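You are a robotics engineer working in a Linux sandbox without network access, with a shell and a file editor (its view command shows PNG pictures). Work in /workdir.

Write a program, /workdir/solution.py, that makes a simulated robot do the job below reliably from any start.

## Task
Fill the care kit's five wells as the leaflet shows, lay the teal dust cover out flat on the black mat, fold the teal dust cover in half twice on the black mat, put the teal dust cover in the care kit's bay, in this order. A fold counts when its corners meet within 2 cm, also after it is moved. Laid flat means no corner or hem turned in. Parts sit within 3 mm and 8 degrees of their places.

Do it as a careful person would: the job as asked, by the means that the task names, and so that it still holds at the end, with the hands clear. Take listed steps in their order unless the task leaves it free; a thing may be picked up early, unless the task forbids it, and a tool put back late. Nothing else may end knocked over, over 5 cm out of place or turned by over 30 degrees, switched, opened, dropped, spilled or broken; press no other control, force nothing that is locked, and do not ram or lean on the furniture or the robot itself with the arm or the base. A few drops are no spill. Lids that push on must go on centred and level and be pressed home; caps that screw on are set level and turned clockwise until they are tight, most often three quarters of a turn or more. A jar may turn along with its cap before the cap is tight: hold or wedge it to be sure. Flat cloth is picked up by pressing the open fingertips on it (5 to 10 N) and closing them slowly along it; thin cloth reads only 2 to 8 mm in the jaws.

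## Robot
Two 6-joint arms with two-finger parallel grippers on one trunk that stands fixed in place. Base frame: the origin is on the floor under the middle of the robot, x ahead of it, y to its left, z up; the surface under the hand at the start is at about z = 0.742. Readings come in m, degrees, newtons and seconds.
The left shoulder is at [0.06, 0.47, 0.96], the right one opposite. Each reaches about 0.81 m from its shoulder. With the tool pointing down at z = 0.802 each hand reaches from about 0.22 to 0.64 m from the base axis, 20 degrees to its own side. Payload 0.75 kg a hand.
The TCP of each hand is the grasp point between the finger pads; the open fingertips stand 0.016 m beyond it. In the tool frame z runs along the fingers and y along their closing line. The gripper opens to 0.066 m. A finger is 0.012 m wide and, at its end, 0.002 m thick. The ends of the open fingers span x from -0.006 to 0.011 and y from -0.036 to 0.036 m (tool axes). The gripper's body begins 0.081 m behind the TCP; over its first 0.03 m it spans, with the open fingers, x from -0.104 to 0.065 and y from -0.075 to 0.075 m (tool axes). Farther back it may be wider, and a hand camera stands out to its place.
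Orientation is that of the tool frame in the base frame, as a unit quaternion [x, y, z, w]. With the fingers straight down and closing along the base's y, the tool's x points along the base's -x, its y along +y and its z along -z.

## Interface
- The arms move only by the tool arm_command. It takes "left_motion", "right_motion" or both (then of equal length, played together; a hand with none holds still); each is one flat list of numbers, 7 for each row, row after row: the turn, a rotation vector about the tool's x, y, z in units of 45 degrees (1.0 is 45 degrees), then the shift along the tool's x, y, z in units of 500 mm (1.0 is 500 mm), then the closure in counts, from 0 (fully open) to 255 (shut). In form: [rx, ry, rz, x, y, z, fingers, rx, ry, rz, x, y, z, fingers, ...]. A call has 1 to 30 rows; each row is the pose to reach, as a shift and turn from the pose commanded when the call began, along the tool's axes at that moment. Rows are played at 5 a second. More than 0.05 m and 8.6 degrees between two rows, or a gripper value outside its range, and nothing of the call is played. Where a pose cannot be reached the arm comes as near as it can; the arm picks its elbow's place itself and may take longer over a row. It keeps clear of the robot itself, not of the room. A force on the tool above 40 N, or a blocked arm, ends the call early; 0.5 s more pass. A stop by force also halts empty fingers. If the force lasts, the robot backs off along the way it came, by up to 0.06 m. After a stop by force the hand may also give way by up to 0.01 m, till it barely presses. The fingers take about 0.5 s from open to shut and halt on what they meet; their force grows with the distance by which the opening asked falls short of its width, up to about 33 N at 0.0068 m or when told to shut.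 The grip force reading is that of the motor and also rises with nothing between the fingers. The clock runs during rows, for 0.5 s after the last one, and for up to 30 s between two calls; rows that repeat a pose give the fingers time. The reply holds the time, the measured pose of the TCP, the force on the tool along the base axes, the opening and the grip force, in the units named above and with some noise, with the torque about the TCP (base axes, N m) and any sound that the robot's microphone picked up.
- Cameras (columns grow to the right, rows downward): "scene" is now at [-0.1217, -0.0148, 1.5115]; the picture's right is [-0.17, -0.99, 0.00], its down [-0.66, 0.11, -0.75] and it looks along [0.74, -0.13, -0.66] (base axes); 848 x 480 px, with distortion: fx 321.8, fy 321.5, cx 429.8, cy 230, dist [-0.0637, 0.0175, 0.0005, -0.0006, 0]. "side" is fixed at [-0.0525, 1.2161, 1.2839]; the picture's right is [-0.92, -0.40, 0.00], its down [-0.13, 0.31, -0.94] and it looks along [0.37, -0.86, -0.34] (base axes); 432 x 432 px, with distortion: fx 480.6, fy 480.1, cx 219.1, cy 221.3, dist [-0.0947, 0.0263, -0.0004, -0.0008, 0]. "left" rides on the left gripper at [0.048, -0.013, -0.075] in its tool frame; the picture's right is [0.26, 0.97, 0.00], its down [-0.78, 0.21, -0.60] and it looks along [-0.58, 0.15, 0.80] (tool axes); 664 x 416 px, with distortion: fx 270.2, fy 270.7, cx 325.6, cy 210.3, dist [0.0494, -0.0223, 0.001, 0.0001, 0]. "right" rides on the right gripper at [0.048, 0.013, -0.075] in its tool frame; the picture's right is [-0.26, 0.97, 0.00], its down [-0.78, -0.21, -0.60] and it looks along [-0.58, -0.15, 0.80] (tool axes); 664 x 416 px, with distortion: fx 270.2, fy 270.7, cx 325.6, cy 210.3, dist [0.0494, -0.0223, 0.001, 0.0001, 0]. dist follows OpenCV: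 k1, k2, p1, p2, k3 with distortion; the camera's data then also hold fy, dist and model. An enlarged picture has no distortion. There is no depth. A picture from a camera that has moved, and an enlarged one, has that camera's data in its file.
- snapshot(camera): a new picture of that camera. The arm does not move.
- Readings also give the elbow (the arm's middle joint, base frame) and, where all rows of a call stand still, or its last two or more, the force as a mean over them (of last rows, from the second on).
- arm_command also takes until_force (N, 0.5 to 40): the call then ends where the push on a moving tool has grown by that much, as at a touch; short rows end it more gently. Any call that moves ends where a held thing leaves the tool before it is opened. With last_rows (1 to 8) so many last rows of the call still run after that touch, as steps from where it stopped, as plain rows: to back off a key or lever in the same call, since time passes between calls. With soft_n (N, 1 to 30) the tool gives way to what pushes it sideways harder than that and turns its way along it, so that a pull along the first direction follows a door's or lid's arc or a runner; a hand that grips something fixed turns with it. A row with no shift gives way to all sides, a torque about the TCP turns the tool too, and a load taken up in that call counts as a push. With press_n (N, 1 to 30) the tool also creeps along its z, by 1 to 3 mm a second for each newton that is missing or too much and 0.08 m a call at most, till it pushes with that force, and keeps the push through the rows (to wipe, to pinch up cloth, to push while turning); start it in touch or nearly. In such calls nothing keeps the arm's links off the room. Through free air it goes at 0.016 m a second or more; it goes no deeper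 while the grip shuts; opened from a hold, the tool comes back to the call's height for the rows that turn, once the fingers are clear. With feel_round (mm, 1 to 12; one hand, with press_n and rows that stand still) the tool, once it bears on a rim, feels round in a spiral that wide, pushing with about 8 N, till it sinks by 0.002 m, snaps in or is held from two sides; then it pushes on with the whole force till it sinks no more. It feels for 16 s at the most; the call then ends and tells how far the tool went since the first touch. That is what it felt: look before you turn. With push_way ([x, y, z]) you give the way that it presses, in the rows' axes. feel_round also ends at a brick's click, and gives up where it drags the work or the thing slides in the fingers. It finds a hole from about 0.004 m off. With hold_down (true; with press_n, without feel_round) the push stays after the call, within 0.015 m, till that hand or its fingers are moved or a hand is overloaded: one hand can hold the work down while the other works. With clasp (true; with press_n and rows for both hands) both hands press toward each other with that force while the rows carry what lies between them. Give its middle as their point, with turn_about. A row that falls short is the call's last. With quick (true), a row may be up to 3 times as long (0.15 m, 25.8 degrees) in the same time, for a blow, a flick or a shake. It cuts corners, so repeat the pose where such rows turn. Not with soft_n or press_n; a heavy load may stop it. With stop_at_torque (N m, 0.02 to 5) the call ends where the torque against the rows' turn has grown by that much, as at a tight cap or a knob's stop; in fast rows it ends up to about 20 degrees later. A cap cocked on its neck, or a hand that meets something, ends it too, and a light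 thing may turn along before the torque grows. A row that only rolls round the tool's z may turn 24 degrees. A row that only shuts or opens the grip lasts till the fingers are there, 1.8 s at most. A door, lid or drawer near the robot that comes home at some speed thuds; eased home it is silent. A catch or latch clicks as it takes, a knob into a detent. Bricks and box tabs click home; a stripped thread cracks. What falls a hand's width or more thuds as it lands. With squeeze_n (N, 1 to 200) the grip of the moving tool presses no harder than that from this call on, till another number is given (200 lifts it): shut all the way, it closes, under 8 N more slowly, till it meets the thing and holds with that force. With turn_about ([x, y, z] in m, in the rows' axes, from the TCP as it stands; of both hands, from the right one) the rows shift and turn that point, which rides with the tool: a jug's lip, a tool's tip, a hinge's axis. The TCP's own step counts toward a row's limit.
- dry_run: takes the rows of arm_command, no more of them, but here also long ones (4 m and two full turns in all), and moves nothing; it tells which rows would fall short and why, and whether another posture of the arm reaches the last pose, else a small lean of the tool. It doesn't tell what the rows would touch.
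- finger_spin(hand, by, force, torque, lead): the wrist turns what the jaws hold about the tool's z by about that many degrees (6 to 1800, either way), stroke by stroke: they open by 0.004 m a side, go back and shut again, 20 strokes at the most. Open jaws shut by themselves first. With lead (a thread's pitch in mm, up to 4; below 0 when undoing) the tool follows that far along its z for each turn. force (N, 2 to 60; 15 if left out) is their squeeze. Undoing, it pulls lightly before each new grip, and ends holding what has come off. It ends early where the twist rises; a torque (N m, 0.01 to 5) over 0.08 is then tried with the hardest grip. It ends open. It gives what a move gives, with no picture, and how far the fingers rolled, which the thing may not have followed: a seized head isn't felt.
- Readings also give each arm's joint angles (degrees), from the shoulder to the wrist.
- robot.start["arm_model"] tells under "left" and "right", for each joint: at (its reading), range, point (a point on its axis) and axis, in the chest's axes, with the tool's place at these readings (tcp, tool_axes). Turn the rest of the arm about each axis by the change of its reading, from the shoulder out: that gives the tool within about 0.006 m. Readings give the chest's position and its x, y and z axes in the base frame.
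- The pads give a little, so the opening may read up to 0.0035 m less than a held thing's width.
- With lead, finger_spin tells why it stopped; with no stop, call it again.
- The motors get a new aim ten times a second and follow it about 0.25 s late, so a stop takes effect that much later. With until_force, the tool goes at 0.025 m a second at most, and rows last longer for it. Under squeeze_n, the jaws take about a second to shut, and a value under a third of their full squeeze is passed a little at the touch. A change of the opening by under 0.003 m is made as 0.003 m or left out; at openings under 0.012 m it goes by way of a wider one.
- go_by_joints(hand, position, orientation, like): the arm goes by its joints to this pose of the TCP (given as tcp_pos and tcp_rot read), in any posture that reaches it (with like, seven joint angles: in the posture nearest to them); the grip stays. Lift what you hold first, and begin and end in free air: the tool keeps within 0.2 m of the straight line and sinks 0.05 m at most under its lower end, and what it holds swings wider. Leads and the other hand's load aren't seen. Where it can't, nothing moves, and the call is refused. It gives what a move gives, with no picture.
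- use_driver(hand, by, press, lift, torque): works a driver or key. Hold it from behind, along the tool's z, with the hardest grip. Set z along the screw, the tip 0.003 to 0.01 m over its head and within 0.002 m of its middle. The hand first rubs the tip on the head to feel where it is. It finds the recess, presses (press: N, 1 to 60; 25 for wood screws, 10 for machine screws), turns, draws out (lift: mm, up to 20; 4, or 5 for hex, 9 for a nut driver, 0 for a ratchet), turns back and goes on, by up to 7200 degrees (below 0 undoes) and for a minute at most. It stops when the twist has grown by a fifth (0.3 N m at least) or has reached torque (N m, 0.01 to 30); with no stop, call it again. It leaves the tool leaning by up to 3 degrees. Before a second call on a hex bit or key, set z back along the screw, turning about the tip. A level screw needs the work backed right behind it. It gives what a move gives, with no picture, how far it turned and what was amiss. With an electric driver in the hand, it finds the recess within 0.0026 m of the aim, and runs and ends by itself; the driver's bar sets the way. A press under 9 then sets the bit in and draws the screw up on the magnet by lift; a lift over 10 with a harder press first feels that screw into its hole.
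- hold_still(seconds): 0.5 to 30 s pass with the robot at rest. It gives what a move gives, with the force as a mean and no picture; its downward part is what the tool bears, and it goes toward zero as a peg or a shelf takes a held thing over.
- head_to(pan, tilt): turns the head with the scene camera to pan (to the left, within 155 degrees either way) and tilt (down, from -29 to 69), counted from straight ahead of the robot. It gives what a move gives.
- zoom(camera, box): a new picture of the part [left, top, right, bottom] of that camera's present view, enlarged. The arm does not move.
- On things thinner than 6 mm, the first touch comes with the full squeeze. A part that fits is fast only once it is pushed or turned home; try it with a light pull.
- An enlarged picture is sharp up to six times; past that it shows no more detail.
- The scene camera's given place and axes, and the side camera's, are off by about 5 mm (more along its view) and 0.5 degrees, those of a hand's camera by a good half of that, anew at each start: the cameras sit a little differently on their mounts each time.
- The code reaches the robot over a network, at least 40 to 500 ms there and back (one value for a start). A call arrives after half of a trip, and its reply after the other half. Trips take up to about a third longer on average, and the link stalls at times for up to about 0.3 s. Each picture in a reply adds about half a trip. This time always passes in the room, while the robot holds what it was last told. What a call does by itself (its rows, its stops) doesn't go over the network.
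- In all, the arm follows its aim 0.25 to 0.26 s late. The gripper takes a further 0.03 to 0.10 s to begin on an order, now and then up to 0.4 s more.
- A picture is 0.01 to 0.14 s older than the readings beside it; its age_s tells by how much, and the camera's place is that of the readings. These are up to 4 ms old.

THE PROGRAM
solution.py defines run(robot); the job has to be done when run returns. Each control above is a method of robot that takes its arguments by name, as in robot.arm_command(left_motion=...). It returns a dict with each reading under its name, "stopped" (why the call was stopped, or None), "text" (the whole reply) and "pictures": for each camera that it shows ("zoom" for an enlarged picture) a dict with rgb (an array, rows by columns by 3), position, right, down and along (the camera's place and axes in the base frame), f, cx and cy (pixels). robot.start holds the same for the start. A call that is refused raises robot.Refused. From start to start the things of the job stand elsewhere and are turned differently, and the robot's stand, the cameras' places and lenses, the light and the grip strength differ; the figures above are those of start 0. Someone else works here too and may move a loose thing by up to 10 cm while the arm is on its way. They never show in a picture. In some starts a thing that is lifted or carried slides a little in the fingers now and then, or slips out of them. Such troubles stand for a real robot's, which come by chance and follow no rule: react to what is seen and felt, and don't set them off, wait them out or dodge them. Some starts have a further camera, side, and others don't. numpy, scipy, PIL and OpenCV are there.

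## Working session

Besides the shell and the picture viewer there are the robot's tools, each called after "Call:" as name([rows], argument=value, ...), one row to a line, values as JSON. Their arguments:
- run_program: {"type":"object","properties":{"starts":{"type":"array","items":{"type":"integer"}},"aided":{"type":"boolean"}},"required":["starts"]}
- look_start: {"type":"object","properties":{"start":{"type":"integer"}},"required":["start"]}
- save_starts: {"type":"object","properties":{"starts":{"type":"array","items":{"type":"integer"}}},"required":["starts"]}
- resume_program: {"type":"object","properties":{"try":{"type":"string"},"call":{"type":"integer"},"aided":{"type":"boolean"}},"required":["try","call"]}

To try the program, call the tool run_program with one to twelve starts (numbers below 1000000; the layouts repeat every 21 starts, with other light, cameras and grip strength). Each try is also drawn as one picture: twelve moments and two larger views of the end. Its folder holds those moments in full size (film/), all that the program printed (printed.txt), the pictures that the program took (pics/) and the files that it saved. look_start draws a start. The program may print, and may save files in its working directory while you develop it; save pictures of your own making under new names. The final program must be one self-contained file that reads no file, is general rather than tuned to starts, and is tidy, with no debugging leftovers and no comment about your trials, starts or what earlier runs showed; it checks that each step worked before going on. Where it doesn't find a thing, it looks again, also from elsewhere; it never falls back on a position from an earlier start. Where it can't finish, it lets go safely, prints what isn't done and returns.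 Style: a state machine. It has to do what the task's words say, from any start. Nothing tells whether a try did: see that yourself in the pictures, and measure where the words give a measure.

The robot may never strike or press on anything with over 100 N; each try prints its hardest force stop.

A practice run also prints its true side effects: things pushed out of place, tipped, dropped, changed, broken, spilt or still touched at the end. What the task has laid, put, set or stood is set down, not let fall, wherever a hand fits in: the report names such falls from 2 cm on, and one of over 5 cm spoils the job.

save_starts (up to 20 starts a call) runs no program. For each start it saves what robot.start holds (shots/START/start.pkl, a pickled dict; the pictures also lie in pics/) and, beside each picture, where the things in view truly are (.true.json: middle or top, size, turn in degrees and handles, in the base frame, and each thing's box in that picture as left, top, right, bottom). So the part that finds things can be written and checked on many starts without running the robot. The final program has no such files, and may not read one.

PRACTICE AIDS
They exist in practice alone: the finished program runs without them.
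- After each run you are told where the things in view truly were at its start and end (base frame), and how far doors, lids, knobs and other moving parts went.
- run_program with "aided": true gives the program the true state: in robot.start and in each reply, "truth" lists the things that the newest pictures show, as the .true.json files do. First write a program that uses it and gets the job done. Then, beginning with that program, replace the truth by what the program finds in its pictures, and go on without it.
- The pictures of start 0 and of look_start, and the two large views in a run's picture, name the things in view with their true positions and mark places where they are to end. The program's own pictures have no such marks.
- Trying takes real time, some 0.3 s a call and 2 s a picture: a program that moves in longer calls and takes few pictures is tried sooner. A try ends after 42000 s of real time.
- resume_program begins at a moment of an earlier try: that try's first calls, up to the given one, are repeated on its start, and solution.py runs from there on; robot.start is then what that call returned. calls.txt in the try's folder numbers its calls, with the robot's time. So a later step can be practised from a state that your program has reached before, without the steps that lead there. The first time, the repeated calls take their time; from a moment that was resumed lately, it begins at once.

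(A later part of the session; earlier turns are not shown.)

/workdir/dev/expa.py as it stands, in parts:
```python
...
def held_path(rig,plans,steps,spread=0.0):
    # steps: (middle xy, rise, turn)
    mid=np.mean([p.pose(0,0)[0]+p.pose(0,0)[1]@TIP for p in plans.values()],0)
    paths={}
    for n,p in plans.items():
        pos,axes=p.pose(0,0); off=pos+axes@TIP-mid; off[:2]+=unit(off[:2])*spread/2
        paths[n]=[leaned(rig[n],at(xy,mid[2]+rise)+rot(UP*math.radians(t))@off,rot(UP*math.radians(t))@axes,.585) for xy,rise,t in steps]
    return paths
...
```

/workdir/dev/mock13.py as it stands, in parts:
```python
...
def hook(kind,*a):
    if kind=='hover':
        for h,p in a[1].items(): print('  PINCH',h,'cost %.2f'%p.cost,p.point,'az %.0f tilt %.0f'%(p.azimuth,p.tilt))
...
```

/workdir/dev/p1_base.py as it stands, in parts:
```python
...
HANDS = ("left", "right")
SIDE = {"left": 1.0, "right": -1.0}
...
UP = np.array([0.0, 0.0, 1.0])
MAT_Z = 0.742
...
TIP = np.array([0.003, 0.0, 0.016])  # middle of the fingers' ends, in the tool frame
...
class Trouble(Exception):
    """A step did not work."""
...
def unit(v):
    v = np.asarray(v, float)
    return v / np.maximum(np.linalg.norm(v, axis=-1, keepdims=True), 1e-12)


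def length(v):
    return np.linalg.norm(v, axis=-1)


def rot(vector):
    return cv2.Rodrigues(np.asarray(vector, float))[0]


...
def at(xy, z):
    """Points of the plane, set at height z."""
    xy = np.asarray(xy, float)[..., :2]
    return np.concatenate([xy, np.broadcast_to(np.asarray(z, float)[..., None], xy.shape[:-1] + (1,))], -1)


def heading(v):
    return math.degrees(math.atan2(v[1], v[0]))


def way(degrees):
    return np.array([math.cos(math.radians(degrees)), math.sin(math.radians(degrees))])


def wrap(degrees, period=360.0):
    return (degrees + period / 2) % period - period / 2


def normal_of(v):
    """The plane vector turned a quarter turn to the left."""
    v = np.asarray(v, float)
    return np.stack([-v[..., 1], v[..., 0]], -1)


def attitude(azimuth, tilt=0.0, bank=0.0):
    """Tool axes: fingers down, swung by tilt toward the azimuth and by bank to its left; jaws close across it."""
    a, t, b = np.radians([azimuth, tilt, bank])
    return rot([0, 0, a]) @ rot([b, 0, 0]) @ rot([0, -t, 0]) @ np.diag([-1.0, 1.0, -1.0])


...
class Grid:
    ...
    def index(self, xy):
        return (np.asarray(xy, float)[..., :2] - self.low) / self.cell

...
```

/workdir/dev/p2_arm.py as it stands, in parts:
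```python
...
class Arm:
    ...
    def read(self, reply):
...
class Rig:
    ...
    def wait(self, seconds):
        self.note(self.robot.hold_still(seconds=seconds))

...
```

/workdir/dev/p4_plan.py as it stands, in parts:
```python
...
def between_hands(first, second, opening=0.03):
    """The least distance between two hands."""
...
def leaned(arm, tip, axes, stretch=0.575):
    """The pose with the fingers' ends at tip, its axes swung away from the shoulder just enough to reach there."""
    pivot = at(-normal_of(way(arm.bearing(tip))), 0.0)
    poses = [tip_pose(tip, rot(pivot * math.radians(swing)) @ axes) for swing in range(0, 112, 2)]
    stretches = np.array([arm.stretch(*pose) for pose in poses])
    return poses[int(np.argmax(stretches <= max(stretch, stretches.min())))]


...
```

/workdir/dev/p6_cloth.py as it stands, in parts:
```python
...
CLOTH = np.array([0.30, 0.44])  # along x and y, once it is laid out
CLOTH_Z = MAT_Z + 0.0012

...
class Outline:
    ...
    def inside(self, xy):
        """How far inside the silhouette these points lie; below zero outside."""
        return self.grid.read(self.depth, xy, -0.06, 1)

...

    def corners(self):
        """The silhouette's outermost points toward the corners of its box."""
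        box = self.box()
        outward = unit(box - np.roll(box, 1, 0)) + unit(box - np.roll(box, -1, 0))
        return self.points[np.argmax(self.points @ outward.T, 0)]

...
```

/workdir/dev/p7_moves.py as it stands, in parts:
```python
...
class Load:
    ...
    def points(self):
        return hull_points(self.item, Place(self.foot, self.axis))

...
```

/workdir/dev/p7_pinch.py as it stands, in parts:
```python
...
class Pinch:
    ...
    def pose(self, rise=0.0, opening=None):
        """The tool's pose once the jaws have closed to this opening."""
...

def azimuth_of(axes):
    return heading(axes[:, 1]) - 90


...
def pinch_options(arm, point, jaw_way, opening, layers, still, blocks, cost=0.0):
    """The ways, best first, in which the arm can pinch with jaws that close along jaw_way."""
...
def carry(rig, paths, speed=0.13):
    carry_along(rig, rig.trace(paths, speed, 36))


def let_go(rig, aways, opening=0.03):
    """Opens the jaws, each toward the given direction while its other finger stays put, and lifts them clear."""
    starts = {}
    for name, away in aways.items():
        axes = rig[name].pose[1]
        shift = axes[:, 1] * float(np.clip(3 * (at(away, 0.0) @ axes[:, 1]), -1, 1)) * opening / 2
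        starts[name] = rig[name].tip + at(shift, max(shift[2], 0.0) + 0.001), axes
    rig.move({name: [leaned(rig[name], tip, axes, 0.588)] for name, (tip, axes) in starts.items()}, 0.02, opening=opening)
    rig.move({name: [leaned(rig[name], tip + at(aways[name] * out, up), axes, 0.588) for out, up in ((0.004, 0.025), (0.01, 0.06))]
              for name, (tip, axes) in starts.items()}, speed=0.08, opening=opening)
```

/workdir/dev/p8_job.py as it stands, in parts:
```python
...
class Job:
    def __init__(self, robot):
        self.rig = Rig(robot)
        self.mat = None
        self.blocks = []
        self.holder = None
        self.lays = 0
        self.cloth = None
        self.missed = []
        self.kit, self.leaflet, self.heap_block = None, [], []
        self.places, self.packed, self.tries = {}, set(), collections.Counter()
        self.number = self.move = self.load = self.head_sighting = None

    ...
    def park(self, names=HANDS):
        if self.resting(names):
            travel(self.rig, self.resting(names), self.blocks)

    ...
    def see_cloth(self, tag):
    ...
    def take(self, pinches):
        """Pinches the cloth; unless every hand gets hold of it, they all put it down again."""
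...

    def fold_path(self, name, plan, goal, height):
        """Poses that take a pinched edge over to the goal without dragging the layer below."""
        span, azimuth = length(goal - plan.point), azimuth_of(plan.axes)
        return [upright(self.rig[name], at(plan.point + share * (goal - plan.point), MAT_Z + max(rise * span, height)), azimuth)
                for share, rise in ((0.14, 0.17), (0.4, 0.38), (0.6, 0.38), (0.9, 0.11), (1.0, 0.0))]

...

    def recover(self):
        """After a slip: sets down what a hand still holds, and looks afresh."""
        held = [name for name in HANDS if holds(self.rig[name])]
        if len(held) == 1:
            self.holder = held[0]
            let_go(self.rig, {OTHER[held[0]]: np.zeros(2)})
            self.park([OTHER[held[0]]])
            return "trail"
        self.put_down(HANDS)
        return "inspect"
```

```bash
cd /workdir/dev; cat p1_base.py p2_arm.py
```

```text
"""Packs a care kit with two arms: five containers into their wells, then the dust cover, spread and folded, into the bay."""
import collections
import copy
import itertools
import math

import cv2
import numpy as np
from scipy import ndimage
from scipy.optimize import least_squares, minimize
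from scipy.spatial.transform import Rotation

HANDS = ("left", "right")
SIDE = {"left": 1.0, "right": -1.0}
OTHER = {"left": "right", "right": "left"}
UP = np.array([0.0, 0.0, 1.0])

MAT_Z = 0.742
TABLE_Z = MAT_Z - 0.002
MAT_HALF = np.array([0.2, 0.25])
FULL_OPENING = 0.066
TIP = np.array([0.003, 0.0, 0.016])  # middle of the fingers' ends, in the tool frame
CAMERA_PLACE = np.array([0.048, 0.0, -0.075])


class Trouble(Exception):
    """A step did not work."""


# ---------------------------------------------------------------- geometry

def unit(v):
    v = np.asarray(v, float)
    return v / np.maximum(np.linalg.norm(v, axis=-1, keepdims=True), 1e-12)


def length(v):
    return np.linalg.norm(v, axis=-1)


def rot(vector):
    return cv2.Rodrigues(np.asarray(vector, float))[0]


def rotvec(matrix):
    return Rotation.from_matrix(matrix).as_rotvec()


def cross(a, b):
    return a[..., [1, 2, 0]] * b[..., [2, 0, 1]] - a[..., [2, 0, 1]] * b[..., [1, 2, 0]]


def at(xy, z):
    """Points of the plane, set at height z."""
    xy = np.asarray(xy, float)[..., :2]
    return np.concatenate([xy, np.broadcast_to(np.asarray(z, float)[..., None], xy.shape[:-1] + (1,))], -1)


def heading(v):
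    return math.degrees(math.atan2(v[1], v[0]))


def way(degrees):
    return np.array([math.cos(math.radians(degrees)), math.sin(math.radians(degrees))])


def wrap(degrees, period=360.0):
    return (degrees + period / 2) % period - period / 2


def normal_of(v):
    """The plane vector turned a quarter turn to the left."""
    v = np.asarray(v, float)
    return np.stack([-v[..., 1], v[..., 0]], -1)


def attitude(azimuth, tilt=0.0, bank=0.0):
    """Tool axes: fingers down, swung by tilt toward the azimuth and by bank to its left; jaws close across it."""
    a, t, b = np.radians([azimuth, tilt, bank])
    return rot([0, 0, a]) @ rot([b, 0, 0]) @ rot([0, -t, 0]) @ np.diag([-1.0, 1.0, -1.0])


class Camera:
    """One picture, with its lens and pose."""

    def __init__(self, picture):
        self.rgb = picture["rgb"]
        self.pos = np.array(picture["position"], float)
        u, _, v = np.linalg.svd(np.array([picture["right"], picture["down"], picture["along"]], float).T)
        self.axes = u @ v
        self.focal = np.array([picture["f"], picture.get("fy", picture["f"])], float)
        self.centre = np.array([picture["cx"], picture["cy"]], float)
        self.lens = np.array(picture.get("dist", np.zeros(5)), float)
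        self.size = np.array(self.rgb.shape[1::-1])

    def placed(self, axes, pos):
        other = copy.copy(self)
        other.axes, other.pos = axes, pos
        return other

    def _distort(self, x, y):
        k1, k2, p1, p2, k3 = self.lens
        r2 = np.minimum(x * x + y * y, 3.0)
        gain = 1 + r2 * (k1 + r2 * (k2 + r2 * k3))
        return x * gain + 2 * p1 * x * y + p2 * (r2 + 2 * x * x), y * gain + p1 * (r2 + 2 * y * y) + 2 * p2 * x * y

    def pixel(self, points):
        local = (np.asarray(points, float) - self.pos) @ self.axes
        depth = np.maximum(local[..., 2], 1e-3)
        return np.stack(self._distort(local[..., 0] / depth, local[..., 1] / depth), -1) * self.focal + self.centre

    def local_ray(self, pixels):
        seen = (np.asarray(pixels, float) - self.centre) / self.focal
        x, y = seen[..., 0], seen[..., 1]
        for _ in range(6):
            dx, dy = self._distort(x, y)
            x, y = x + seen[..., 0] - dx, y + seen[..., 1] - dy
        return unit(np.stack([x, y, np.ones_like(x)], -1))

    def ray(self, pixels):
        return self.local_ray(pixels) @ self.axes.T

    def ground(self, pixels, z):
        ray = self.ray(pixels)
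        return self.pos + ray * ((z - self.pos[2]) / ray[..., 2])[..., None]

    def shows(self, points, margin=0.0):
        pixels = self.pixel(points)
        ahead = (np.asarray(points) - self.pos) @ self.axes[:, 2] > 0.02
        return ahead & (pixels >= margin).all(-1) & (pixels <= self.size - 1 - margin).all(-1)

    def light(self):
        """The picture in linear light."""
        return (self.rgb.astype(np.float32) / 255) ** 2.2


def sample(image, pixels, outside=np.nan, order=1):
    return ndimage.map_coordinates(image, [pixels[..., 1], pixels[..., 0]], order=order, cval=outside, output=float)


class Grid:
    """A raster over the table: rows run along x, columns along y."""

    def __init__(self, low, high, cell):
        self.low, self.cell = np.asarray(low, float), cell
        self.shape = tuple(np.ceil((np.asarray(high) - self.low) / cell).astype(int))
        self.xy = self.place(np.stack(np.indices(self.shape), -1))

    def place(self, index):
        return self.low + np.asarray(index, float) * self.cell

    def index(self, xy):
        return (np.asarray(xy, float)[..., :2] - self.low) / self.cell

    def read(self, image, xy, outside=0.0, order=0):
        return sample(image, np.atleast_2d(self.index(xy))[..., ::-1], outside, order)

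    def view(self, camera, z, image=None):
        """The camera's picture (or an image of its size), laid onto the plane at height z."""
        pixels = camera.pixel(at(self.xy, z)).astype(np.float32)
        return cv2.remap(camera.rgb if image is None else image, pixels[..., 0], pixels[..., 1], cv2.INTER_LINEAR)

    def fill(self, polygon):
        mask = np.zeros(self.shape, np.uint8)
        cv2.fillPoly(mask, [np.round(self.index(polygon)[:, ::-1] * 16).astype(np.int32)], 1, shift=4)
        return mask > 0


# ---------------------------------------------------------------- arms

JOINTS = [0, 1, 3, 4, 5, 6]
WRIST_BACK = 0.2  # from the TCP back to the wrist
ELBOW_STRAIGHT = math.radians(11)


class Arm:
    """Kinematics of one arm, as its motors read it and as it truly stands.

    The fit holds: six joint offsets, a turn and a shift of the arm's foot, a turn and a shift of the
    hand camera on its mount, and the flex of elbow and wrist under the arm's weight.
    """

    FIT_MEAN = np.r_[np.zeros(18), -0.001, -0.002]
    FIT_SPREAD = np.r_[[0.02, 0.01, 0.01, 0.06, 0.02, 0.02], [0.008] * 3, [0.008] * 3, [0.004] * 3, [0.002] * 3,
                       0.0005, 0.001]

    def __init__(self, name, start):
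        model, chest = start["arm_model"][name], np.array(start["chest position"], float)
        frame = np.array(start["chest axes"], float).T
        self.name = name
        self.zero = np.radians(np.array(model["at"], float)[JOINTS])
        self.limits = np.radians(np.array(model["range"], float)[JOINTS])
        self.points = np.array(model["point"], float)[JOINTS] @ frame.T + chest
        self.axes = unit(np.array(model["axis"], float)[JOINTS]) @ frame.T
        self.tcp = frame @ model["tcp"] + chest
        self.tool = Rotation.from_matrix(frame @ np.array(model["tool_axes"], float).T).as_matrix()
        self.shoulder = self.points[1]
        self.fit = self.FIT_MEAN.copy()
        self.grip = 0.0
        self.read(start)
        self.aim, self.adrift = self.q.copy(), True

    def read(self, reply):
        rough = np.radians(np.array(reply[self.name + "_joint angles"], float)[JOINTS])
        self.read_pos = np.array(reply[self.name + "_tcp_pos"], float)
        pos, axes, points, ways = self.chain(rough)
        shift = self.jacobian(pos, points, ways)[:3]
        self.q = rough + shift.T @ np.linalg.solve(shift @ shift.T + 1e-3 * np.eye(3), self.read_pos - pos)
        self.read_axes = self.chain(self.q)[1]
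        self.opening = reply[self.name + "_width"]
        self.force = np.array(reply[self.name + "_wrist_force"], float)

    def chain(self, q):
        """Tool pose, joint places and joint axes for the joint angles q."""
        turn, shift = np.eye(3), np.zeros(3)
        points, ways = np.empty((6, 3)), np.empty((6, 3))
        for j in range(6):
            points[j], ways[j] = turn @ self.points[j] + shift, turn @ self.axes[j]
            turn = turn @ rot(self.axes[j] * (q[j] - self.zero[j]))
            shift = points[j] - turn @ self.points[j]
        return turn @ self.tcp + shift, turn @ self.tool, points, ways

    @staticmethod
    def jacobian(pos, points, ways):
        return np.vstack([cross(ways, pos - points).T, ways.T])

    @staticmethod
    def load(pos, points, ways):
        """Rough torque of the arm's own weight on each joint."""
        middles = np.array([points[1] + points[2], points[2] + points[4], points[4] + pos]) / 2
        carried = np.array([[1, 1, 1], [1, 1, 1], [0, 1, 1], [0, 0, 1], [0, 0, 1], [0, 0, 1]]) * [7.8, 7.8, 8.8]
        lever = carried @ middles - carried.sum(1)[:, None] * points
        return lever[:, 0] * ways[:, 1] - lever[:, 1] * ways[:, 0]

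    def true_chain(self, q, fit=None):
        fit = self.fit if fit is None else fit
        pos, _, points, ways = self.chain(q)
        flex = self.load(pos, points, ways) * [0, 0, fit[18], 0, fit[19], 0]
        pos, axes, points, ways = self.chain(q + fit[:6] + flex)
        turn = rot(fit[6:9])
        shift = self.shoulder + fit[9:12] - turn @ self.shoulder
        return turn @ pos + shift, turn @ axes, points @ turn.T + shift, ways @ turn.T

    @property
    def pose(self):
        return self.true_chain(self.q)[:2]

    @property
    def tip(self):
        pos, axes = self.pose
        return pos + axes @ TIP

    def camera_pose(self, q, mount, fit=None):
        """True pose of the hand camera, whose stated place in the tool frame is mount."""
        fit = self.fit if fit is None else fit
        pos, axes = self.true_chain(q, fit)[:2]
        return axes @ rot(fit[12:15]) @ mount[0], pos + axes @ (mount[1] + fit[15:18])

    def solve(self, pos, axes, q):
        """Joint readings, near q, at which the tool truly has this pose; None where it is out of reach."""
        q = np.array(q, float)
        for _ in range(25):
            now, now_axes, points, ways = self.true_chain(q)
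            error = np.r_[pos - now, cv2.Rodrigues(axes @ now_axes.T)[0].ravel()]
            if abs(error).max() < 5e-5:
                free = (q > self.limits[:, 0] + 0.05).all() and (q < self.limits[:, 1] - 0.05).all()
                return q if free and q[2] > ELBOW_STRAIGHT + 0.15 else None
            jac = self.jacobian(now, points, ways)
            step = np.linalg.solve(jac.T @ jac + 1e-6 * np.eye(6), jac.T @ error)
            q += step * min(1.0, 0.4 / abs(step).max())
        return None

    def stretch(self, pos, axes):
        """Distance from the shoulder to the wrist, with a surcharge for a low wrist; beyond 0.59 it is out of reach."""
        wrist = pos - WRIST_BACK * axes[:, 2] - self.shoulder
        return length(wrist) + 0.27 * max(-wrist[2], 0.0)

    def bearing(self, pos):
        return heading(np.asarray(pos)[:2] - self.shoulder[:2])

    def guess(self, pos, axes):
        """Joint angles near the pose, with the elbow up and the forearm not rolled."""
        side, wrist = SIDE[self.name], pos - WRIST_BACK * axes[:, 2] - self.shoulder
        bearing = heading(wrist)
        half = math.acos(min(length(wrist) / 0.606, 0.99))
        rise = math.atan2(wrist[2], length(wrist[:2]))
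        lift, bend = math.pi / 2 - rise - half - ELBOW_STRAIGHT, 2 * half + ELBOW_STRAIGHT
        tilt = math.atan2(axes[:2, 2] @ way(bearing), -axes[2, 2])
        roll = wrap(heading(axes[:2, 1]) - 90 - bearing)
        return np.array([-side * math.radians(bearing), lift, bend, 0.0, math.pi - lift - bend - tilt,
                         side * math.radians(roll)])

    def posture(self, pos, axes):
        """Joint readings for the pose, or None."""
        if not 0.2 < self.stretch(pos, axes) < 0.6:
            return None
        return self.solve(pos, axes, self.guess(pos, axes))

    def play(self, q):
        """How far each joint sags beyond its aim, and how far friction lets it trail."""
        pos, _, points, ways = self.chain(q)
        load = self.load(pos, points, ways)
        sag = np.array([0, 0.18 * load[1], 0.1 * load[2], 0, 0, 0])
        trail = np.array([0.16, 0.35 + 0.1 * abs(load[1]), 0.45, 0.22, 0.25, 0.25])
        return np.radians(sag), np.radians(trail)


def tip_pose(tip, axes):
    """The tool pose that puts the fingers' ends at tip."""
    return np.asarray(tip, float) - axes @ TIP, axes


def blend(start, goal, share):
    """The pose part of the way between two poses."""
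    return start[0] + (goal[0] - start[0]) * share, start[1] @ rot(rotvec(start[1].T @ goal[1]) * share)


def counts(opening):
    return float(np.clip(255 * (1 - opening / FULL_OPENING), 0, 255))


class Rig:
    """The robot's controls, in true coordinates and with the joints' sag and friction made up for."""

    def __init__(self, robot):
        self.robot = robot
        self.arms = {name: Arm(name, robot.start) for name in HANDS}
        self.stopped = None
        self.head_turn, self.head_shift = np.eye(3), np.zeros(3)
        self.head = None

    def __getitem__(self, name):
        return self.arms[name]

    def note(self, reply):
        for arm in self.arms.values():
            arm.read(reply)
        self.stopped = reply["stopped"]
        return reply

    def wait(self, seconds):
        self.note(self.robot.hold_still(seconds=seconds))

    def jump(self, name, q):
        """Goes to a posture by the joints, in free air; after it the arm's aim is known exactly."""
        arm = self[name]
        aim = q - arm.play(q)[0]
        pos, axes = arm.chain(aim)[:2]
        like = np.insert(np.degrees(aim), 2, 0.0)
        self.note(self.robot.go_by_joints(hand=name, position=pos.tolist(), like=like.tolist(),
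                                          orientation=Rotation.from_matrix(axes).as_quat().tolist()))
        arm.aim, arm.adrift = aim, False

    def arrive(self, postures):
        """Checks, in free air, that the hands have come to the ends of these tracks, and sets them right if not."""
        for name, track in postures.items():
            arm, limit = self[name], self[name].play(track[-1])[1] + 0.028
            if (abs(arm.q - track[-1]) > limit).any():
                hook("astray", self, name, track[-1])
                self.jump(name, track[-1])
                if (abs(arm.q - track[-1]) > 1.5 * limit).any():
                    raise Trouble(f"the {name} hand is held up on its way")

    def send(self, tracks, **options):
        """Plays rows of joint aims and a grip, one list for each hand. False if the robot stopped early."""
        rows = {name: [np.r_[self[name].aim, self[name].grip]] for name in tracks}
        for k in range(len(next(iter(tracks.values())))):
            parts = 1
            for name, track in tracks.items():
                before, after = self[name].chain(rows[name][-1]), self[name].chain(track[k])
                turn = math.degrees(length(rotvec(before[1].T @ after[1])))
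                parts = max(parts, math.ceil(length(after[0] - before[0]) / 0.048), math.ceil(turn / 8.3))
            for name, track in tracks.items():
                rows[name] += list(np.linspace(rows[name][-1], track[k], parts + 1)[1:])
        total = len(next(iter(rows.values()))) - 1
        size = math.ceil(total / math.ceil(total / 30))
        for first in range(1, total + 1, size):
            motions = {}
            for name, track in rows.items():
                arm = self[name]
                origin, frame = arm.chain(arm.aim)[:2]
                motions[name + "_motion"] = flat = []
                for row in track[first:first + size]:
                    pos, axes = arm.chain(row)[:2]
                    flat += np.r_[np.degrees(rotvec(frame.T @ axes)) / 45, (pos - origin) @ frame / 0.5, row[6]].tolist()
            self.note(self.robot.arm_command(**motions, **options))
            for name, track in rows.items():
                arm, last = self[name], track[first:first + size][-1]
                arm.aim, arm.grip = last[:6], last[6]
                if self.stopped:
                    arm.aim, arm.adrift = arm.q - arm.play(arm.q)[0], True
            if self.stopped:
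                return False
        return True

    def trace(self, paths, speed, spin, begin=None):
        """Joint readings, row by row, that take each hand along its path of poses; the hands keep in step."""
        postures = {name: [begin[name] if begin else self[name].q] for name in paths}
        now = {name: self[name].true_chain(postures[name][0])[:2] for name in paths}
        legs = len(next(iter(paths.values())))
        spans = []
        for leg in range(legs):
            span = 1e-6
            for name, path in paths.items():
                start, goal = path[leg - 1] if leg else now[name], path[leg]
                span = max(span, length(goal[0] - start[0]) / speed,
                           math.degrees(length(rotvec(start[1].T @ goal[1]))) / spin)
            spans.append(span)
        times = np.r_[0, np.cumsum(spans)]
        for moment in np.linspace(0, times[-1], max(1, math.ceil(times[-1] / 0.2)) + 1)[1:]:
            leg = min(int(np.searchsorted(times, moment)) - 1, legs - 1)
            for name, path in paths.items():
                pose = blend(path[leg - 1] if leg else now[name], path[leg], (moment - times[leg]) / spans[leg])
                q = self[name].solve(*pose, postures[name][-1])
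                if q is None:
                    raise Trouble(f"the {name} hand cannot reach {np.round(pose[0], 3)}")
                postures[name].append(q)
        return postures

    def aims(self, name, postures, opening=None):
        """Rows that lead each joint by as much as it will trail."""
        arm, rows = self[name], []
        grips = np.linspace(arm.grip, arm.grip if opening is None else counts(opening), len(postures))[1:]
        for before, q, closure in zip(postures, postures[1:], grips):
            sag, trail = arm.play(q)
            rows.append(np.r_[q - sag + trail * np.clip((q - before) / 0.0008, -1, 1), closure])
        return rows

    def move(self, paths, speed=0.18, spin=36.0, opening=None, **options):
        """Takes hands along straight legs through the given true poses. False if the robot stopped early."""
        return self.follow(self.trace(paths, speed, spin), opening, **options)

    def follow(self, postures, opening=None, **options):
        openings = opening if isinstance(opening, dict) else dict.fromkeys(postures, opening)
        return self.send({name: self.aims(name, track, openings[name]) for name, track in postures.items()}, **options)

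    def creep(self, name, goal, rows=1):
        """Rows to a near goal that lead each joint by as much as it trails now, if it goes on the same way."""
        arm = self[name]
        q = arm.solve(*goal, arm.q)
        if q is None:
            raise Trouble(f"the {name} hand cannot reach {np.round(goal[0], 3)}")
        sag, trail = arm.play(arm.q)
        error = q - arm.q
        lead = (arm.aim + sag - arm.q) * np.sign(error)
        lead = np.where(lead > 0.5 * trail, np.minimum(lead, 2 * trail), 0.85 * trail) * np.sign(error)
        return [np.r_[np.where(abs(error) > 0.0006, step - arm.play(step)[0] + lead, arm.aim), arm.grip]
                for step in np.linspace(arm.q, q, rows + 1)[1:]]

    def settle(self, goals, within=0.0008, tries=4):
        """Works off what is left between the hands and their goals, in free air."""
        for _ in range(tries):
            tracks = {name: self.creep(name, (pos, axes)) for name, (pos, axes) in goals.items()
                      if length(self[name].pose[0] - pos) > within or length(rotvec(self[name].pose[1].T @ axes)) > 0.012}
            if not tracks or not self.send(tracks):
                return

    def jaws(self, names, opening, rows=1, **options):
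        """Changes the opening over so many rows while the arms hold their aims."""
        tracks = {name: [np.r_[self[name].aim, closure]
                         for closure in np.linspace(self[name].grip, counts(opening), rows + 1)[1:]] for name in names}
        return self.send(tracks, **options)

    def turn_head(self, pan, tilt):
        self.note(self.robot.head_to(pan=pan, tilt=tilt))
        self.wait(0.5)

    def _true_camera(self, name, picture):
        camera = Camera(picture)
        if name == "scene":
            return camera.placed(camera.axes @ self.head_turn, camera.pos + camera.axes @ self.head_shift)
        arm = self[name]
        camera.mount = arm.read_axes.T @ camera.axes, (camera.pos - arm.read_pos) @ arm.read_axes
        camera.q, camera.opening = arm.q, arm.opening
        camera.axes, camera.pos = arm.camera_pose(arm.q, camera.mount)
        return camera

    def look(self, name):
        camera = self._true_camera(name, self.robot.snapshot(camera=name)["pictures"][name])
        if name == "scene":
            self.head = camera
        return camera

    def enlarge(self, points, margin=6):
        """An enlarged picture from the head camera that holds all these points."""
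        pixels = self.head.pixel(points)
        low = np.clip(pixels.min(0) - margin, 0, self.head.size - 21)
        high = np.clip(pixels.max(0) + margin, low + 20, self.head.size - 1)
        reply = self.robot.zoom(camera="scene", box=[int(v) for v in (*low, *high)])
        return self._true_camera("scene", reply["pictures"]["zoom"])
```

```bash
cd /workdir/dev; cp p8_job.py old/p8_job_038.py; python3 - <<'E'
import re
s=open('p8_job.py').read()
a=s.index("    def fold_path(self"); b=s.index("    def recover(self):")
new='''    def see_folded(self, size, tag):
        """The cloth's outline, which has to be about a rectangle of this size."""
        self.park()
        cloth = self.see_cloth(tag)
        sides = cloth.rectangle()[2]
        if abs(sides - size).max() > 0.07 or not 0.75 < cloth.area / size.prod() < 1.45:
            raise Trouble("the dust cover has come out of its fold")
        return cloth

    def take_best(self, options):
        """Pinches in the best of these ways that keeps the hands apart; returns the pinches, or None after a miss."""
        choices = sorted(itertools.product(*options.values()), key=lambda plans: sum(plan.cost for plan in plans))
        for plans in choices:
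            if len(plans) == 1 or between_hands(plans[0].pose(), plans[1].pose(), plans[0].opening) > 0.02:
                pinches = dict(zip(options, plans))
                return pinches if self.take(pinches) else None
        raise Trouble("the hands cannot pinch the dust cover where it lies")

    def drape(self, pinches, goal, direction, turn, drop, low):
        """Lifts the pinched crease till the cloth hangs by drop from it, and draws it out along the direction to the goal."""
        rig, run = self.rig, drop + 0.085
        start = np.mean([plan.shut() for plan in pinches.values()], 0)
        start -= 0.03 * way(heading(direction) - turn) * abs(pinches["left"].still)
        carry(rig, held_path(rig, pinches, [(start, 0.1, 0), (goal - run * direction, drop + 0.04, turn)]), 0.1)
        rig.wait(0.6)
        hook("hanging", self)
        steps = ((run, drop + 0.016), (run - 0.02, drop - 0.005), (run - 0.07, drop - 0.014), (0.078, 0.64 * drop),
                 (0.026, low + 0.028), (0.007, low + 0.006), (0.0, low))
        carry(rig, held_path(rig, pinches, [(goal - back * direction, rise, turn) for back, rise in steps]), 0.08)
        hook("stage", self, "laid")
        let_go(rig, dict.fromkeys(HANDS, direction), 0.05)

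    def fold_once(self):
        """Both hands pinch up the line midway between the long hems, so that the halves hang level from it."""
        cloth, (x, y) = self.cloth, self.mat.centre
        box, corners, options = cloth.box(), cloth.corners(), {}
        across, along = unit(box[1] - box[0]), unit(box[0] - box[3])
        for name, ends in zip(HANDS, (corners[:2], corners[:1:-1])):
            out = SIDE[name] * along
            hems = [cloth.edge(end - 0.06 * out, sign * across) for end, sign in zip(ends, (-1, 1))]
            middle = cloth.edge(np.mean(hems, 0) + 0.06 * out + F1_BIAS * across, out)
            options[name] = pinch_options(self.rig[name], middle - 0.014 * out, heading(across), F1_OPEN, (1, 1), 0, self.blocks)
        pinches = self.take_best(options)
        if pinches is None:
            return "inspect"
        hook("ridge", self, pinches)
        goal = np.array([x - 0.135, np.clip(0.11 * np.sign(y), y - 0.015, y + 0.015)])
        self.drape(pinches, goal, way(180), -heading(across), 0.123, 0.007)
        return "fold_twice"

    def fold_twice(self):
        """One hand takes the strip's crease near one end and turns that half over onto the other."""
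        rig, cloth = self.rig, self.see_folded(STRIP, "strip")
        name = "left" if self.mat.centre[1] > 0 else "right"
        arm, side, opening = rig[name], SIDE[name], 0.05
        middle, along, sides = cloth.rectangle()
        along = along * np.sign(along[1]) * side
        out = normal_of(along) * side
        ends = [cloth.edge(middle + sign * along * (sides[1] / 2 - 0.01) + out * (sides[0] / 2 - 0.03), sign * along)
                - sign * 0.03 * along for sign in (1, -1)]
        start, goal = (cloth.edge(end + 0.02 * out, out) + 0.003 * out for end in ends)
        along, pivot, radius = unit(start - goal), (start + goal) / 2, length(start - goal) / 2
        out = normal_of(along) * side
        options = pinch_options(arm, start - out * (opening / 2 - 0.011), heading(out), opening, (2, 0), -1, self.blocks)
        pinches = self.take_best({name: (plan for plan in options if wrap(plan.azimuth) * side > 0)})
        if pinches is None:
            return "fold_twice"
        path = []
        for swing, slack, slope, short in ((30, 0.012, 70, 0), (60, 0.012, 60, 0), (90, 0.012, 52, 0), (120, 0.012, 45, 0),
                                           (150, 0.012, 45, 0), (170, 0.009, 50, 0), (179, 0.006, 80, 0.005)):
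            ahead, aloft = (radius - slack) * way(swing)
            back, rise = aloft * way(slope)
            back += (opening - 0.011) * way(swing)[0] ** 2 - short
            tip = at(pivot + ahead * along - back * out, MAT_Z + 0.012 + rise)
            path.append(leaned(arm, tip, attitude(pinches[name].azimuth - side * min(swing, 175)), 0.585))
        carry(rig, {name: path}, 0.085)
        hook("stage", self, "turned")
        let_go(rig, {name: out}, 0.045)
        self.spine = along
        return "square_up"

    def square_up(self):
        """Both hands take the packet by its two creased edges, so that all four layers hang straight, and lay it again."""
        cloth, (x, y), opening = self.see_folded(PACKET, "rough"), self.mat.centre, 0.05
        along = self.spine * np.sign(self.spine[1])
        out = normal_of(along)
        reach = cloth.points @ out
        span = cloth.points[reach > reach.max() - 0.035] @ along
        spots = [cloth.edge((reach.max() - 0.02) * out + place * along, out) for place in (span.max() - 0.03, span.min() + 0.03)]
        out = normal_of(unit(spots[0] - spots[1]))
        pinches = self.take_best({name: pinch_options(self.rig[name], spot - out * (opening / 2 - 0.012), heading(out), opening,
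                                                      (4, 0), -1, self.blocks) for name, spot in zip(HANDS, spots)})
        if pinches is None:
            return "square_up"
        hook("stage", self, "scooped")
        if self.spine[1] > 0:
            direction, middle = way(210), np.array([x - 0.055, max(0.02, y - 0.1)])
        else:
            direction, middle = way(180), np.array([x - 0.04, min(0.0, y + 0.12)])
        self.drape(pinches, middle + 0.075 * direction, direction, wrap(heading(direction) - heading(out)), 0.115, 0.01)
        self.spine = -normal_of(direction) * np.sign(self.spine[1])
        return "stow"

    def stow(self):
        """The right hand takes the packet by its spine, lets it hang, and draws it out in the bay."""
        rig, cloth, opening, drop = self.rig, self.see_folded(PACKET, "packet"), 0.06, 0.205
        middle, out, sides = cloth.rectangle()
        out = out * np.sign(out @ self.spine)
        near = middle + out * (sides[1] / 2 - 0.04)
        near = np.mean([cloth.edge(near + way_out * sides[0] / 2, way_out) for way_out in (normal_of(out), -normal_of(out))], 0)
        spot = cloth.edge(near + 0.03 * out, out)
        options = pinch_options(rig["right"], spot - out * (opening / 2 - 0.008), heading(out), opening, (4, 0), -1, self.blocks)
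        pinches = self.take_best({"right": (plan for plan in options if abs(wrap(plan.azimuth - 20)) < 90)})
        if pinches is None:
            return "stow"
        start, turn, bay = pinches["right"].shut(), -heading(out), self.kit.bay
        carry(rig, held_path(rig, pinches, [(start - 0.04 * out, 0.09, 0), (start - 0.07 * out, drop + 0.05, 0),
                                            (start - 0.05 * out, drop + 0.1, 0), (bay + [-0.08, 0.12], drop + 0.1, turn),
                                            (bay - [0.11, 0], drop + 0.08, turn), (bay - [0.125, 0], drop + 0.03, turn)]), 0.12)
        rig.wait(1.0)
        hook("stage", self, "over bay")
        steps = ((-0.125, drop + 0.012), (-0.095, drop - 0.012), (-0.02, drop - 0.05), (0.045, 0.085), (0.075, 0.035), (0.08, 0.008))
        carry(rig, held_path(rig, pinches, [(bay + [ahead, 0], rise, turn) for ahead, rise in steps]), 0.07)
        hook("stage", self, "laid")
        let_go(rig, {"right": way(0)}, 0.04)
        self.park()
        hook("bay", self)
        return None

'''
s=s[:a]+new+s[b:]
s=s.replace("        self.number = self.move = self.load = self.head_sighting = None","        self.number = self.move = self.load = self.direction = self.spine = None")
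open('p8_job.py','w').write(s)
s=open('p6_cloth.py').read()
s=s.replace("CLOTH_Z = MAT_Z","STRIP, PACKET = CLOTH / [2, 1], CLOTH / 2\nF1_BIAS, F1_OPEN = 0.0, 0.065\nCLOTH_Z = MAT_Z")
s=s.replace('''    def corners(self):''','''    def rectangle(self):
        """Middle of the tightest rectangle, the direction of its long sides, and its width and length."""
        middle, sides, turn = cv2.minAreaRect(self.points.astype(np.float32))
        return np.array(middle), way(turn if sides[0] > sides[1] else turn + 90), np.sort(sides)

    def edge(self, point, direction):
        """Where the silhouette ends along the direction, near this point."""
        steps = np.arange(-0.05, 0.05, 0.0005)
        within = steps[self.inside(point + steps[:, None] * direction) > 0]
        if not len(within):
            raise Trouble("the dust cover does not lie as it should")
        return point + direction * within.max()

    def corners(self):''')
open('p6_cloth.py','w').write(s)
s=open('p7_pinch.py').read()
s=s.replace('''

def azimuth_of(axes):''','''
    def shut(self):
        """Where the fingers meet."""
        return self.point + self.still * way(self.azimuth + 90) * self.opening / 2


def azimuth_of(axes):''')
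s=s.replace('''def let_go(''','''def held_path(rig, pinches, steps):
    """Poses that carry what these pinches hold, taut and as one piece, through steps of (place, rise, turn)."""
    poses = {name: plan.pose(0.0, 0.0) for name, plan in pinches.items()}
    tips = {name: pos + axes @ TIP for name, (pos, axes) in poses.items()}
    middle, paths = np.mean(list(tips.values()), 0), {}
    for name, (_, axes) in poses.items():
        offset = tips[name] - middle + 0.0013 * unit(tips[name] - middle)
        turns = [rot(UP * math.radians(turn)) for *_, turn in steps]
        paths[name] = [leaned(rig[name], at(place, middle[2] + rise) + turn @ offset, turn @ axes, 0.585)
                       for (place, rise, _), turn in zip(steps, turns)]
    return paths


def let_go(''')
open('p7_pinch.py','w').write(s)
E
cat mock13.py | head -60; cat mock15.py | head -50; cat exp6.py; grep -n "bay" p5_items.py; cat view.py
```

```text
from mock import *
import off
exec(open('exp13.py').read(),off.__dict__)
off.shot=lambda *a:None; off.corners_txt=lambda *a:''; off.status=lambda *a:None; off.keep=lambda *a:None; off.JOB=None; off.ckpt=lambda *a,**k:None
def hook(kind,*a):
    if kind=='hover':
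        for h,p in a[1].items(): print('  PINCH',h,'cost %.2f'%p.cost,p.point,'az %.0f tilt %.0f'%(p.azimuth,p.tilt))
off.hook=hook
for c in (.12,.07,-.08,-.18):
    m,job=make(0,c); job.rig.look=lambda n:None; s=np.sign(c); print('=====',c)
    def see(tag):
        if tag=='flat': P=rect(.31,.61,c-.22,c+.22)
        else: phi=s*22; P=rect(-.075,.075,-.22,.22)@np.array([way(phi),way(phi+90)])+[.44,c+np.clip(-c,-.012,.012)]
        job.cloth=find_cloth(top_camera(P,c)); return job.cloth
    job.see_cloth=see
    for f in (lambda:off.crease1(job),lambda:off.crease2(job)):
      try:
            k0=len(m.trace); f()
            g=min([hand_gap(m.A[h].chain(r[h])[:2],.03,job.blocks[1:]) for r in m.trace[k0::2] for h in HANDS]+[1]); b=min([between_hands(*[m.A[h].chain(r[h])[:2] for h in HANDS]) for r in m.trace[k0::2]]+[1])
            print('   t%.0f gap %.0f between %.0f q5 %.2f'%(m.t,g*1e3,b*1e3,min(abs(r[h][4]) for r in m.trace[k0:] for h in HANDS)))
      except Exception: traceback.print_exc(limit=-3)
from mock import *
import json,time,sys
NAMES=('tub','bottle','tube','gun','vial')
def truth(s):
    T={}
    for fn in glob.glob(f'/workdir/shots/{s}/**/*.true.json',recursive=True):
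        d=json.load(open(fn))
        for t in (d if isinstance(d,list) else d.get('things',d.get('truth',[]))): T[t['name']]=t
    return T
off.sight_near=lambda *a:1; off.fit_place=lambda item,s,place,*a:(place,1.); off.fit_kit=lambda c,k,s:(k,np.ones(5))
Load.review=Load.remember=lambda s,c:None
def one(s,lie=None):
    T=truth(s); c=T['black mat']['top'][1]; m,job=make(s,c); rig=job.rig
    W={k:Place(at([t['centre'] for key,t in T.items() if key.endswith(n)][0],TABLE_Z),UP) for k,n in enumerate(NAMES)}
    job.kit=Kit([.3285,c-.395],0); job.leaflet=[Block(np.array([.705,c+.08])+way(0)*(0.2+b)/2,TABLE_Z+h,half=((0.2-b)/2,.215)) for b,h in((-.004,.06),(.022,.14),(.06,.27))]
    cam=Camera(m.start['pictures']['scene']); C=np.array(T['teal dust cover']['corners'])[:,:2]; heap=Heap(find_cloth(top_camera(C,c)))
    job.places=W; job.heap_block=[heap]
    if lie:
        k,xy,turn=lie; W[k]=lying(ITEMS[k],np.array(xy),turn,job.base_at(np.array(xy))); job.packed=set(range(k))
        for j in range(k): W[j]=job.kit.seat(j)
    def see(): job.blocks=job.around(None)+[job.kit.block]
    job.see_table=see; rig.look=lambda n:None; rig.enlarge=lambda *a:None; state='next_item'; out=[]; t0=time.time()
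    try:
        while state!='inspect' and not(lie and lie[0] in job.packed):
            if state=='grasp': m.held=2*ITEMS[job.number].radius; v=job.move; out.append('%d%s%s t%.0f a%.0f>%.0f %s'%(job.number,v.name[0],'W' if v.packs else '' if stands(v.goal) else 'L',np.degrees(np.arccos(-v.take[2,2])),azimuth_of(v.take),azimuth_of(v.put),'' if v.packs else v.goal.foot[:2].round(2)))
            state=getattr(job,state)()
    except Trouble as e: out.append('!!! %s %s'%(state,e))
    print(s,c,lie or '','t %.0f calls %d cpu %.0f'%(m.t,m.n,time.time()-t0),' | '.join(out),flush=True)
if sys.argv[1]=='all':
    for s in range(int(sys.argv[2]),21,2): one(s)
else:
    r=np.random.default_rng(int(sys.argv[2]))
    for i in range(20):
        s=int(r.integers(21)); c=truth(s)['black mat']['top'][1]; one(s,(int(r.integers(5)),(round(r.uniform(.3,.6),2),round(c+r.choice([r.uniform(.12,.25),r.uniform(-.45,-.15)]),2)),int(r.integers(360))))
def run(robot):
    t0=time.time(); spy,job,rig=quick_setup(robot); job.blocks=dev_blocks(job); job.bay=job.mat.centre+[.035,-.395]
    V=variant('e6'); PARAMS.update(style=['across','perp'][V%2],closing=['rows','shift'][V//2%2]); print(PARAMS)
    try: drive(job,'inspect',spy.t+420)
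    except Exception:
        import traceback; print(traceback.format_exc())
    print(time.time()-t0)
159:        self.bay = self.place([0.1865, 0.0])
import sys,pickle,glob,re,numpy as np,cv2
def load(run):
    L=[]
    with open(f'/workdir/runs/{run}/log.pkl','rb') as f:
        while True:
            try: L.append(pickle.load(f))
            except EOFError: return L
def sheet(ims,n,w,out='a.png'):
    T=[]
    for tag,im in ims:
        h=int(w*482/848); s=min(w/im.shape[1],h/im.shape[0]); r=cv2.resize(im,None,fx=s,fy=s,interpolation=cv2.INTER_AREA); c=np.zeros((h,w,3),np.uint8); c[:r.shape[0],:r.shape[1]]=r[:h,:w]
        cv2.putText(c,tag,(3,13),0,.45,(255,0,0),1); T.append(c)
    while len(T)%n: T.append(T[0]*0)
    cv2.imwrite('/workdir/pics/'+out,np.vstack([np.hstack(T[i:i+n]) for i in range(0,len(T),n)])[...,::-1])
if __name__=='__main__':
    pat,n,w=sys.argv[1],int(sys.argv[2]),int(sys.argv[3]); ims=[]
    for run in sys.argv[4:]:
        for e in load(run):
            if re.search(pat,e['tag']): ims.append((f"{run.split('start')[1]}:{e['n']} {e['tag']}",e.get('drawn',e['rgb'])))
    sheet(ims,n,w); print(len(ims))
```

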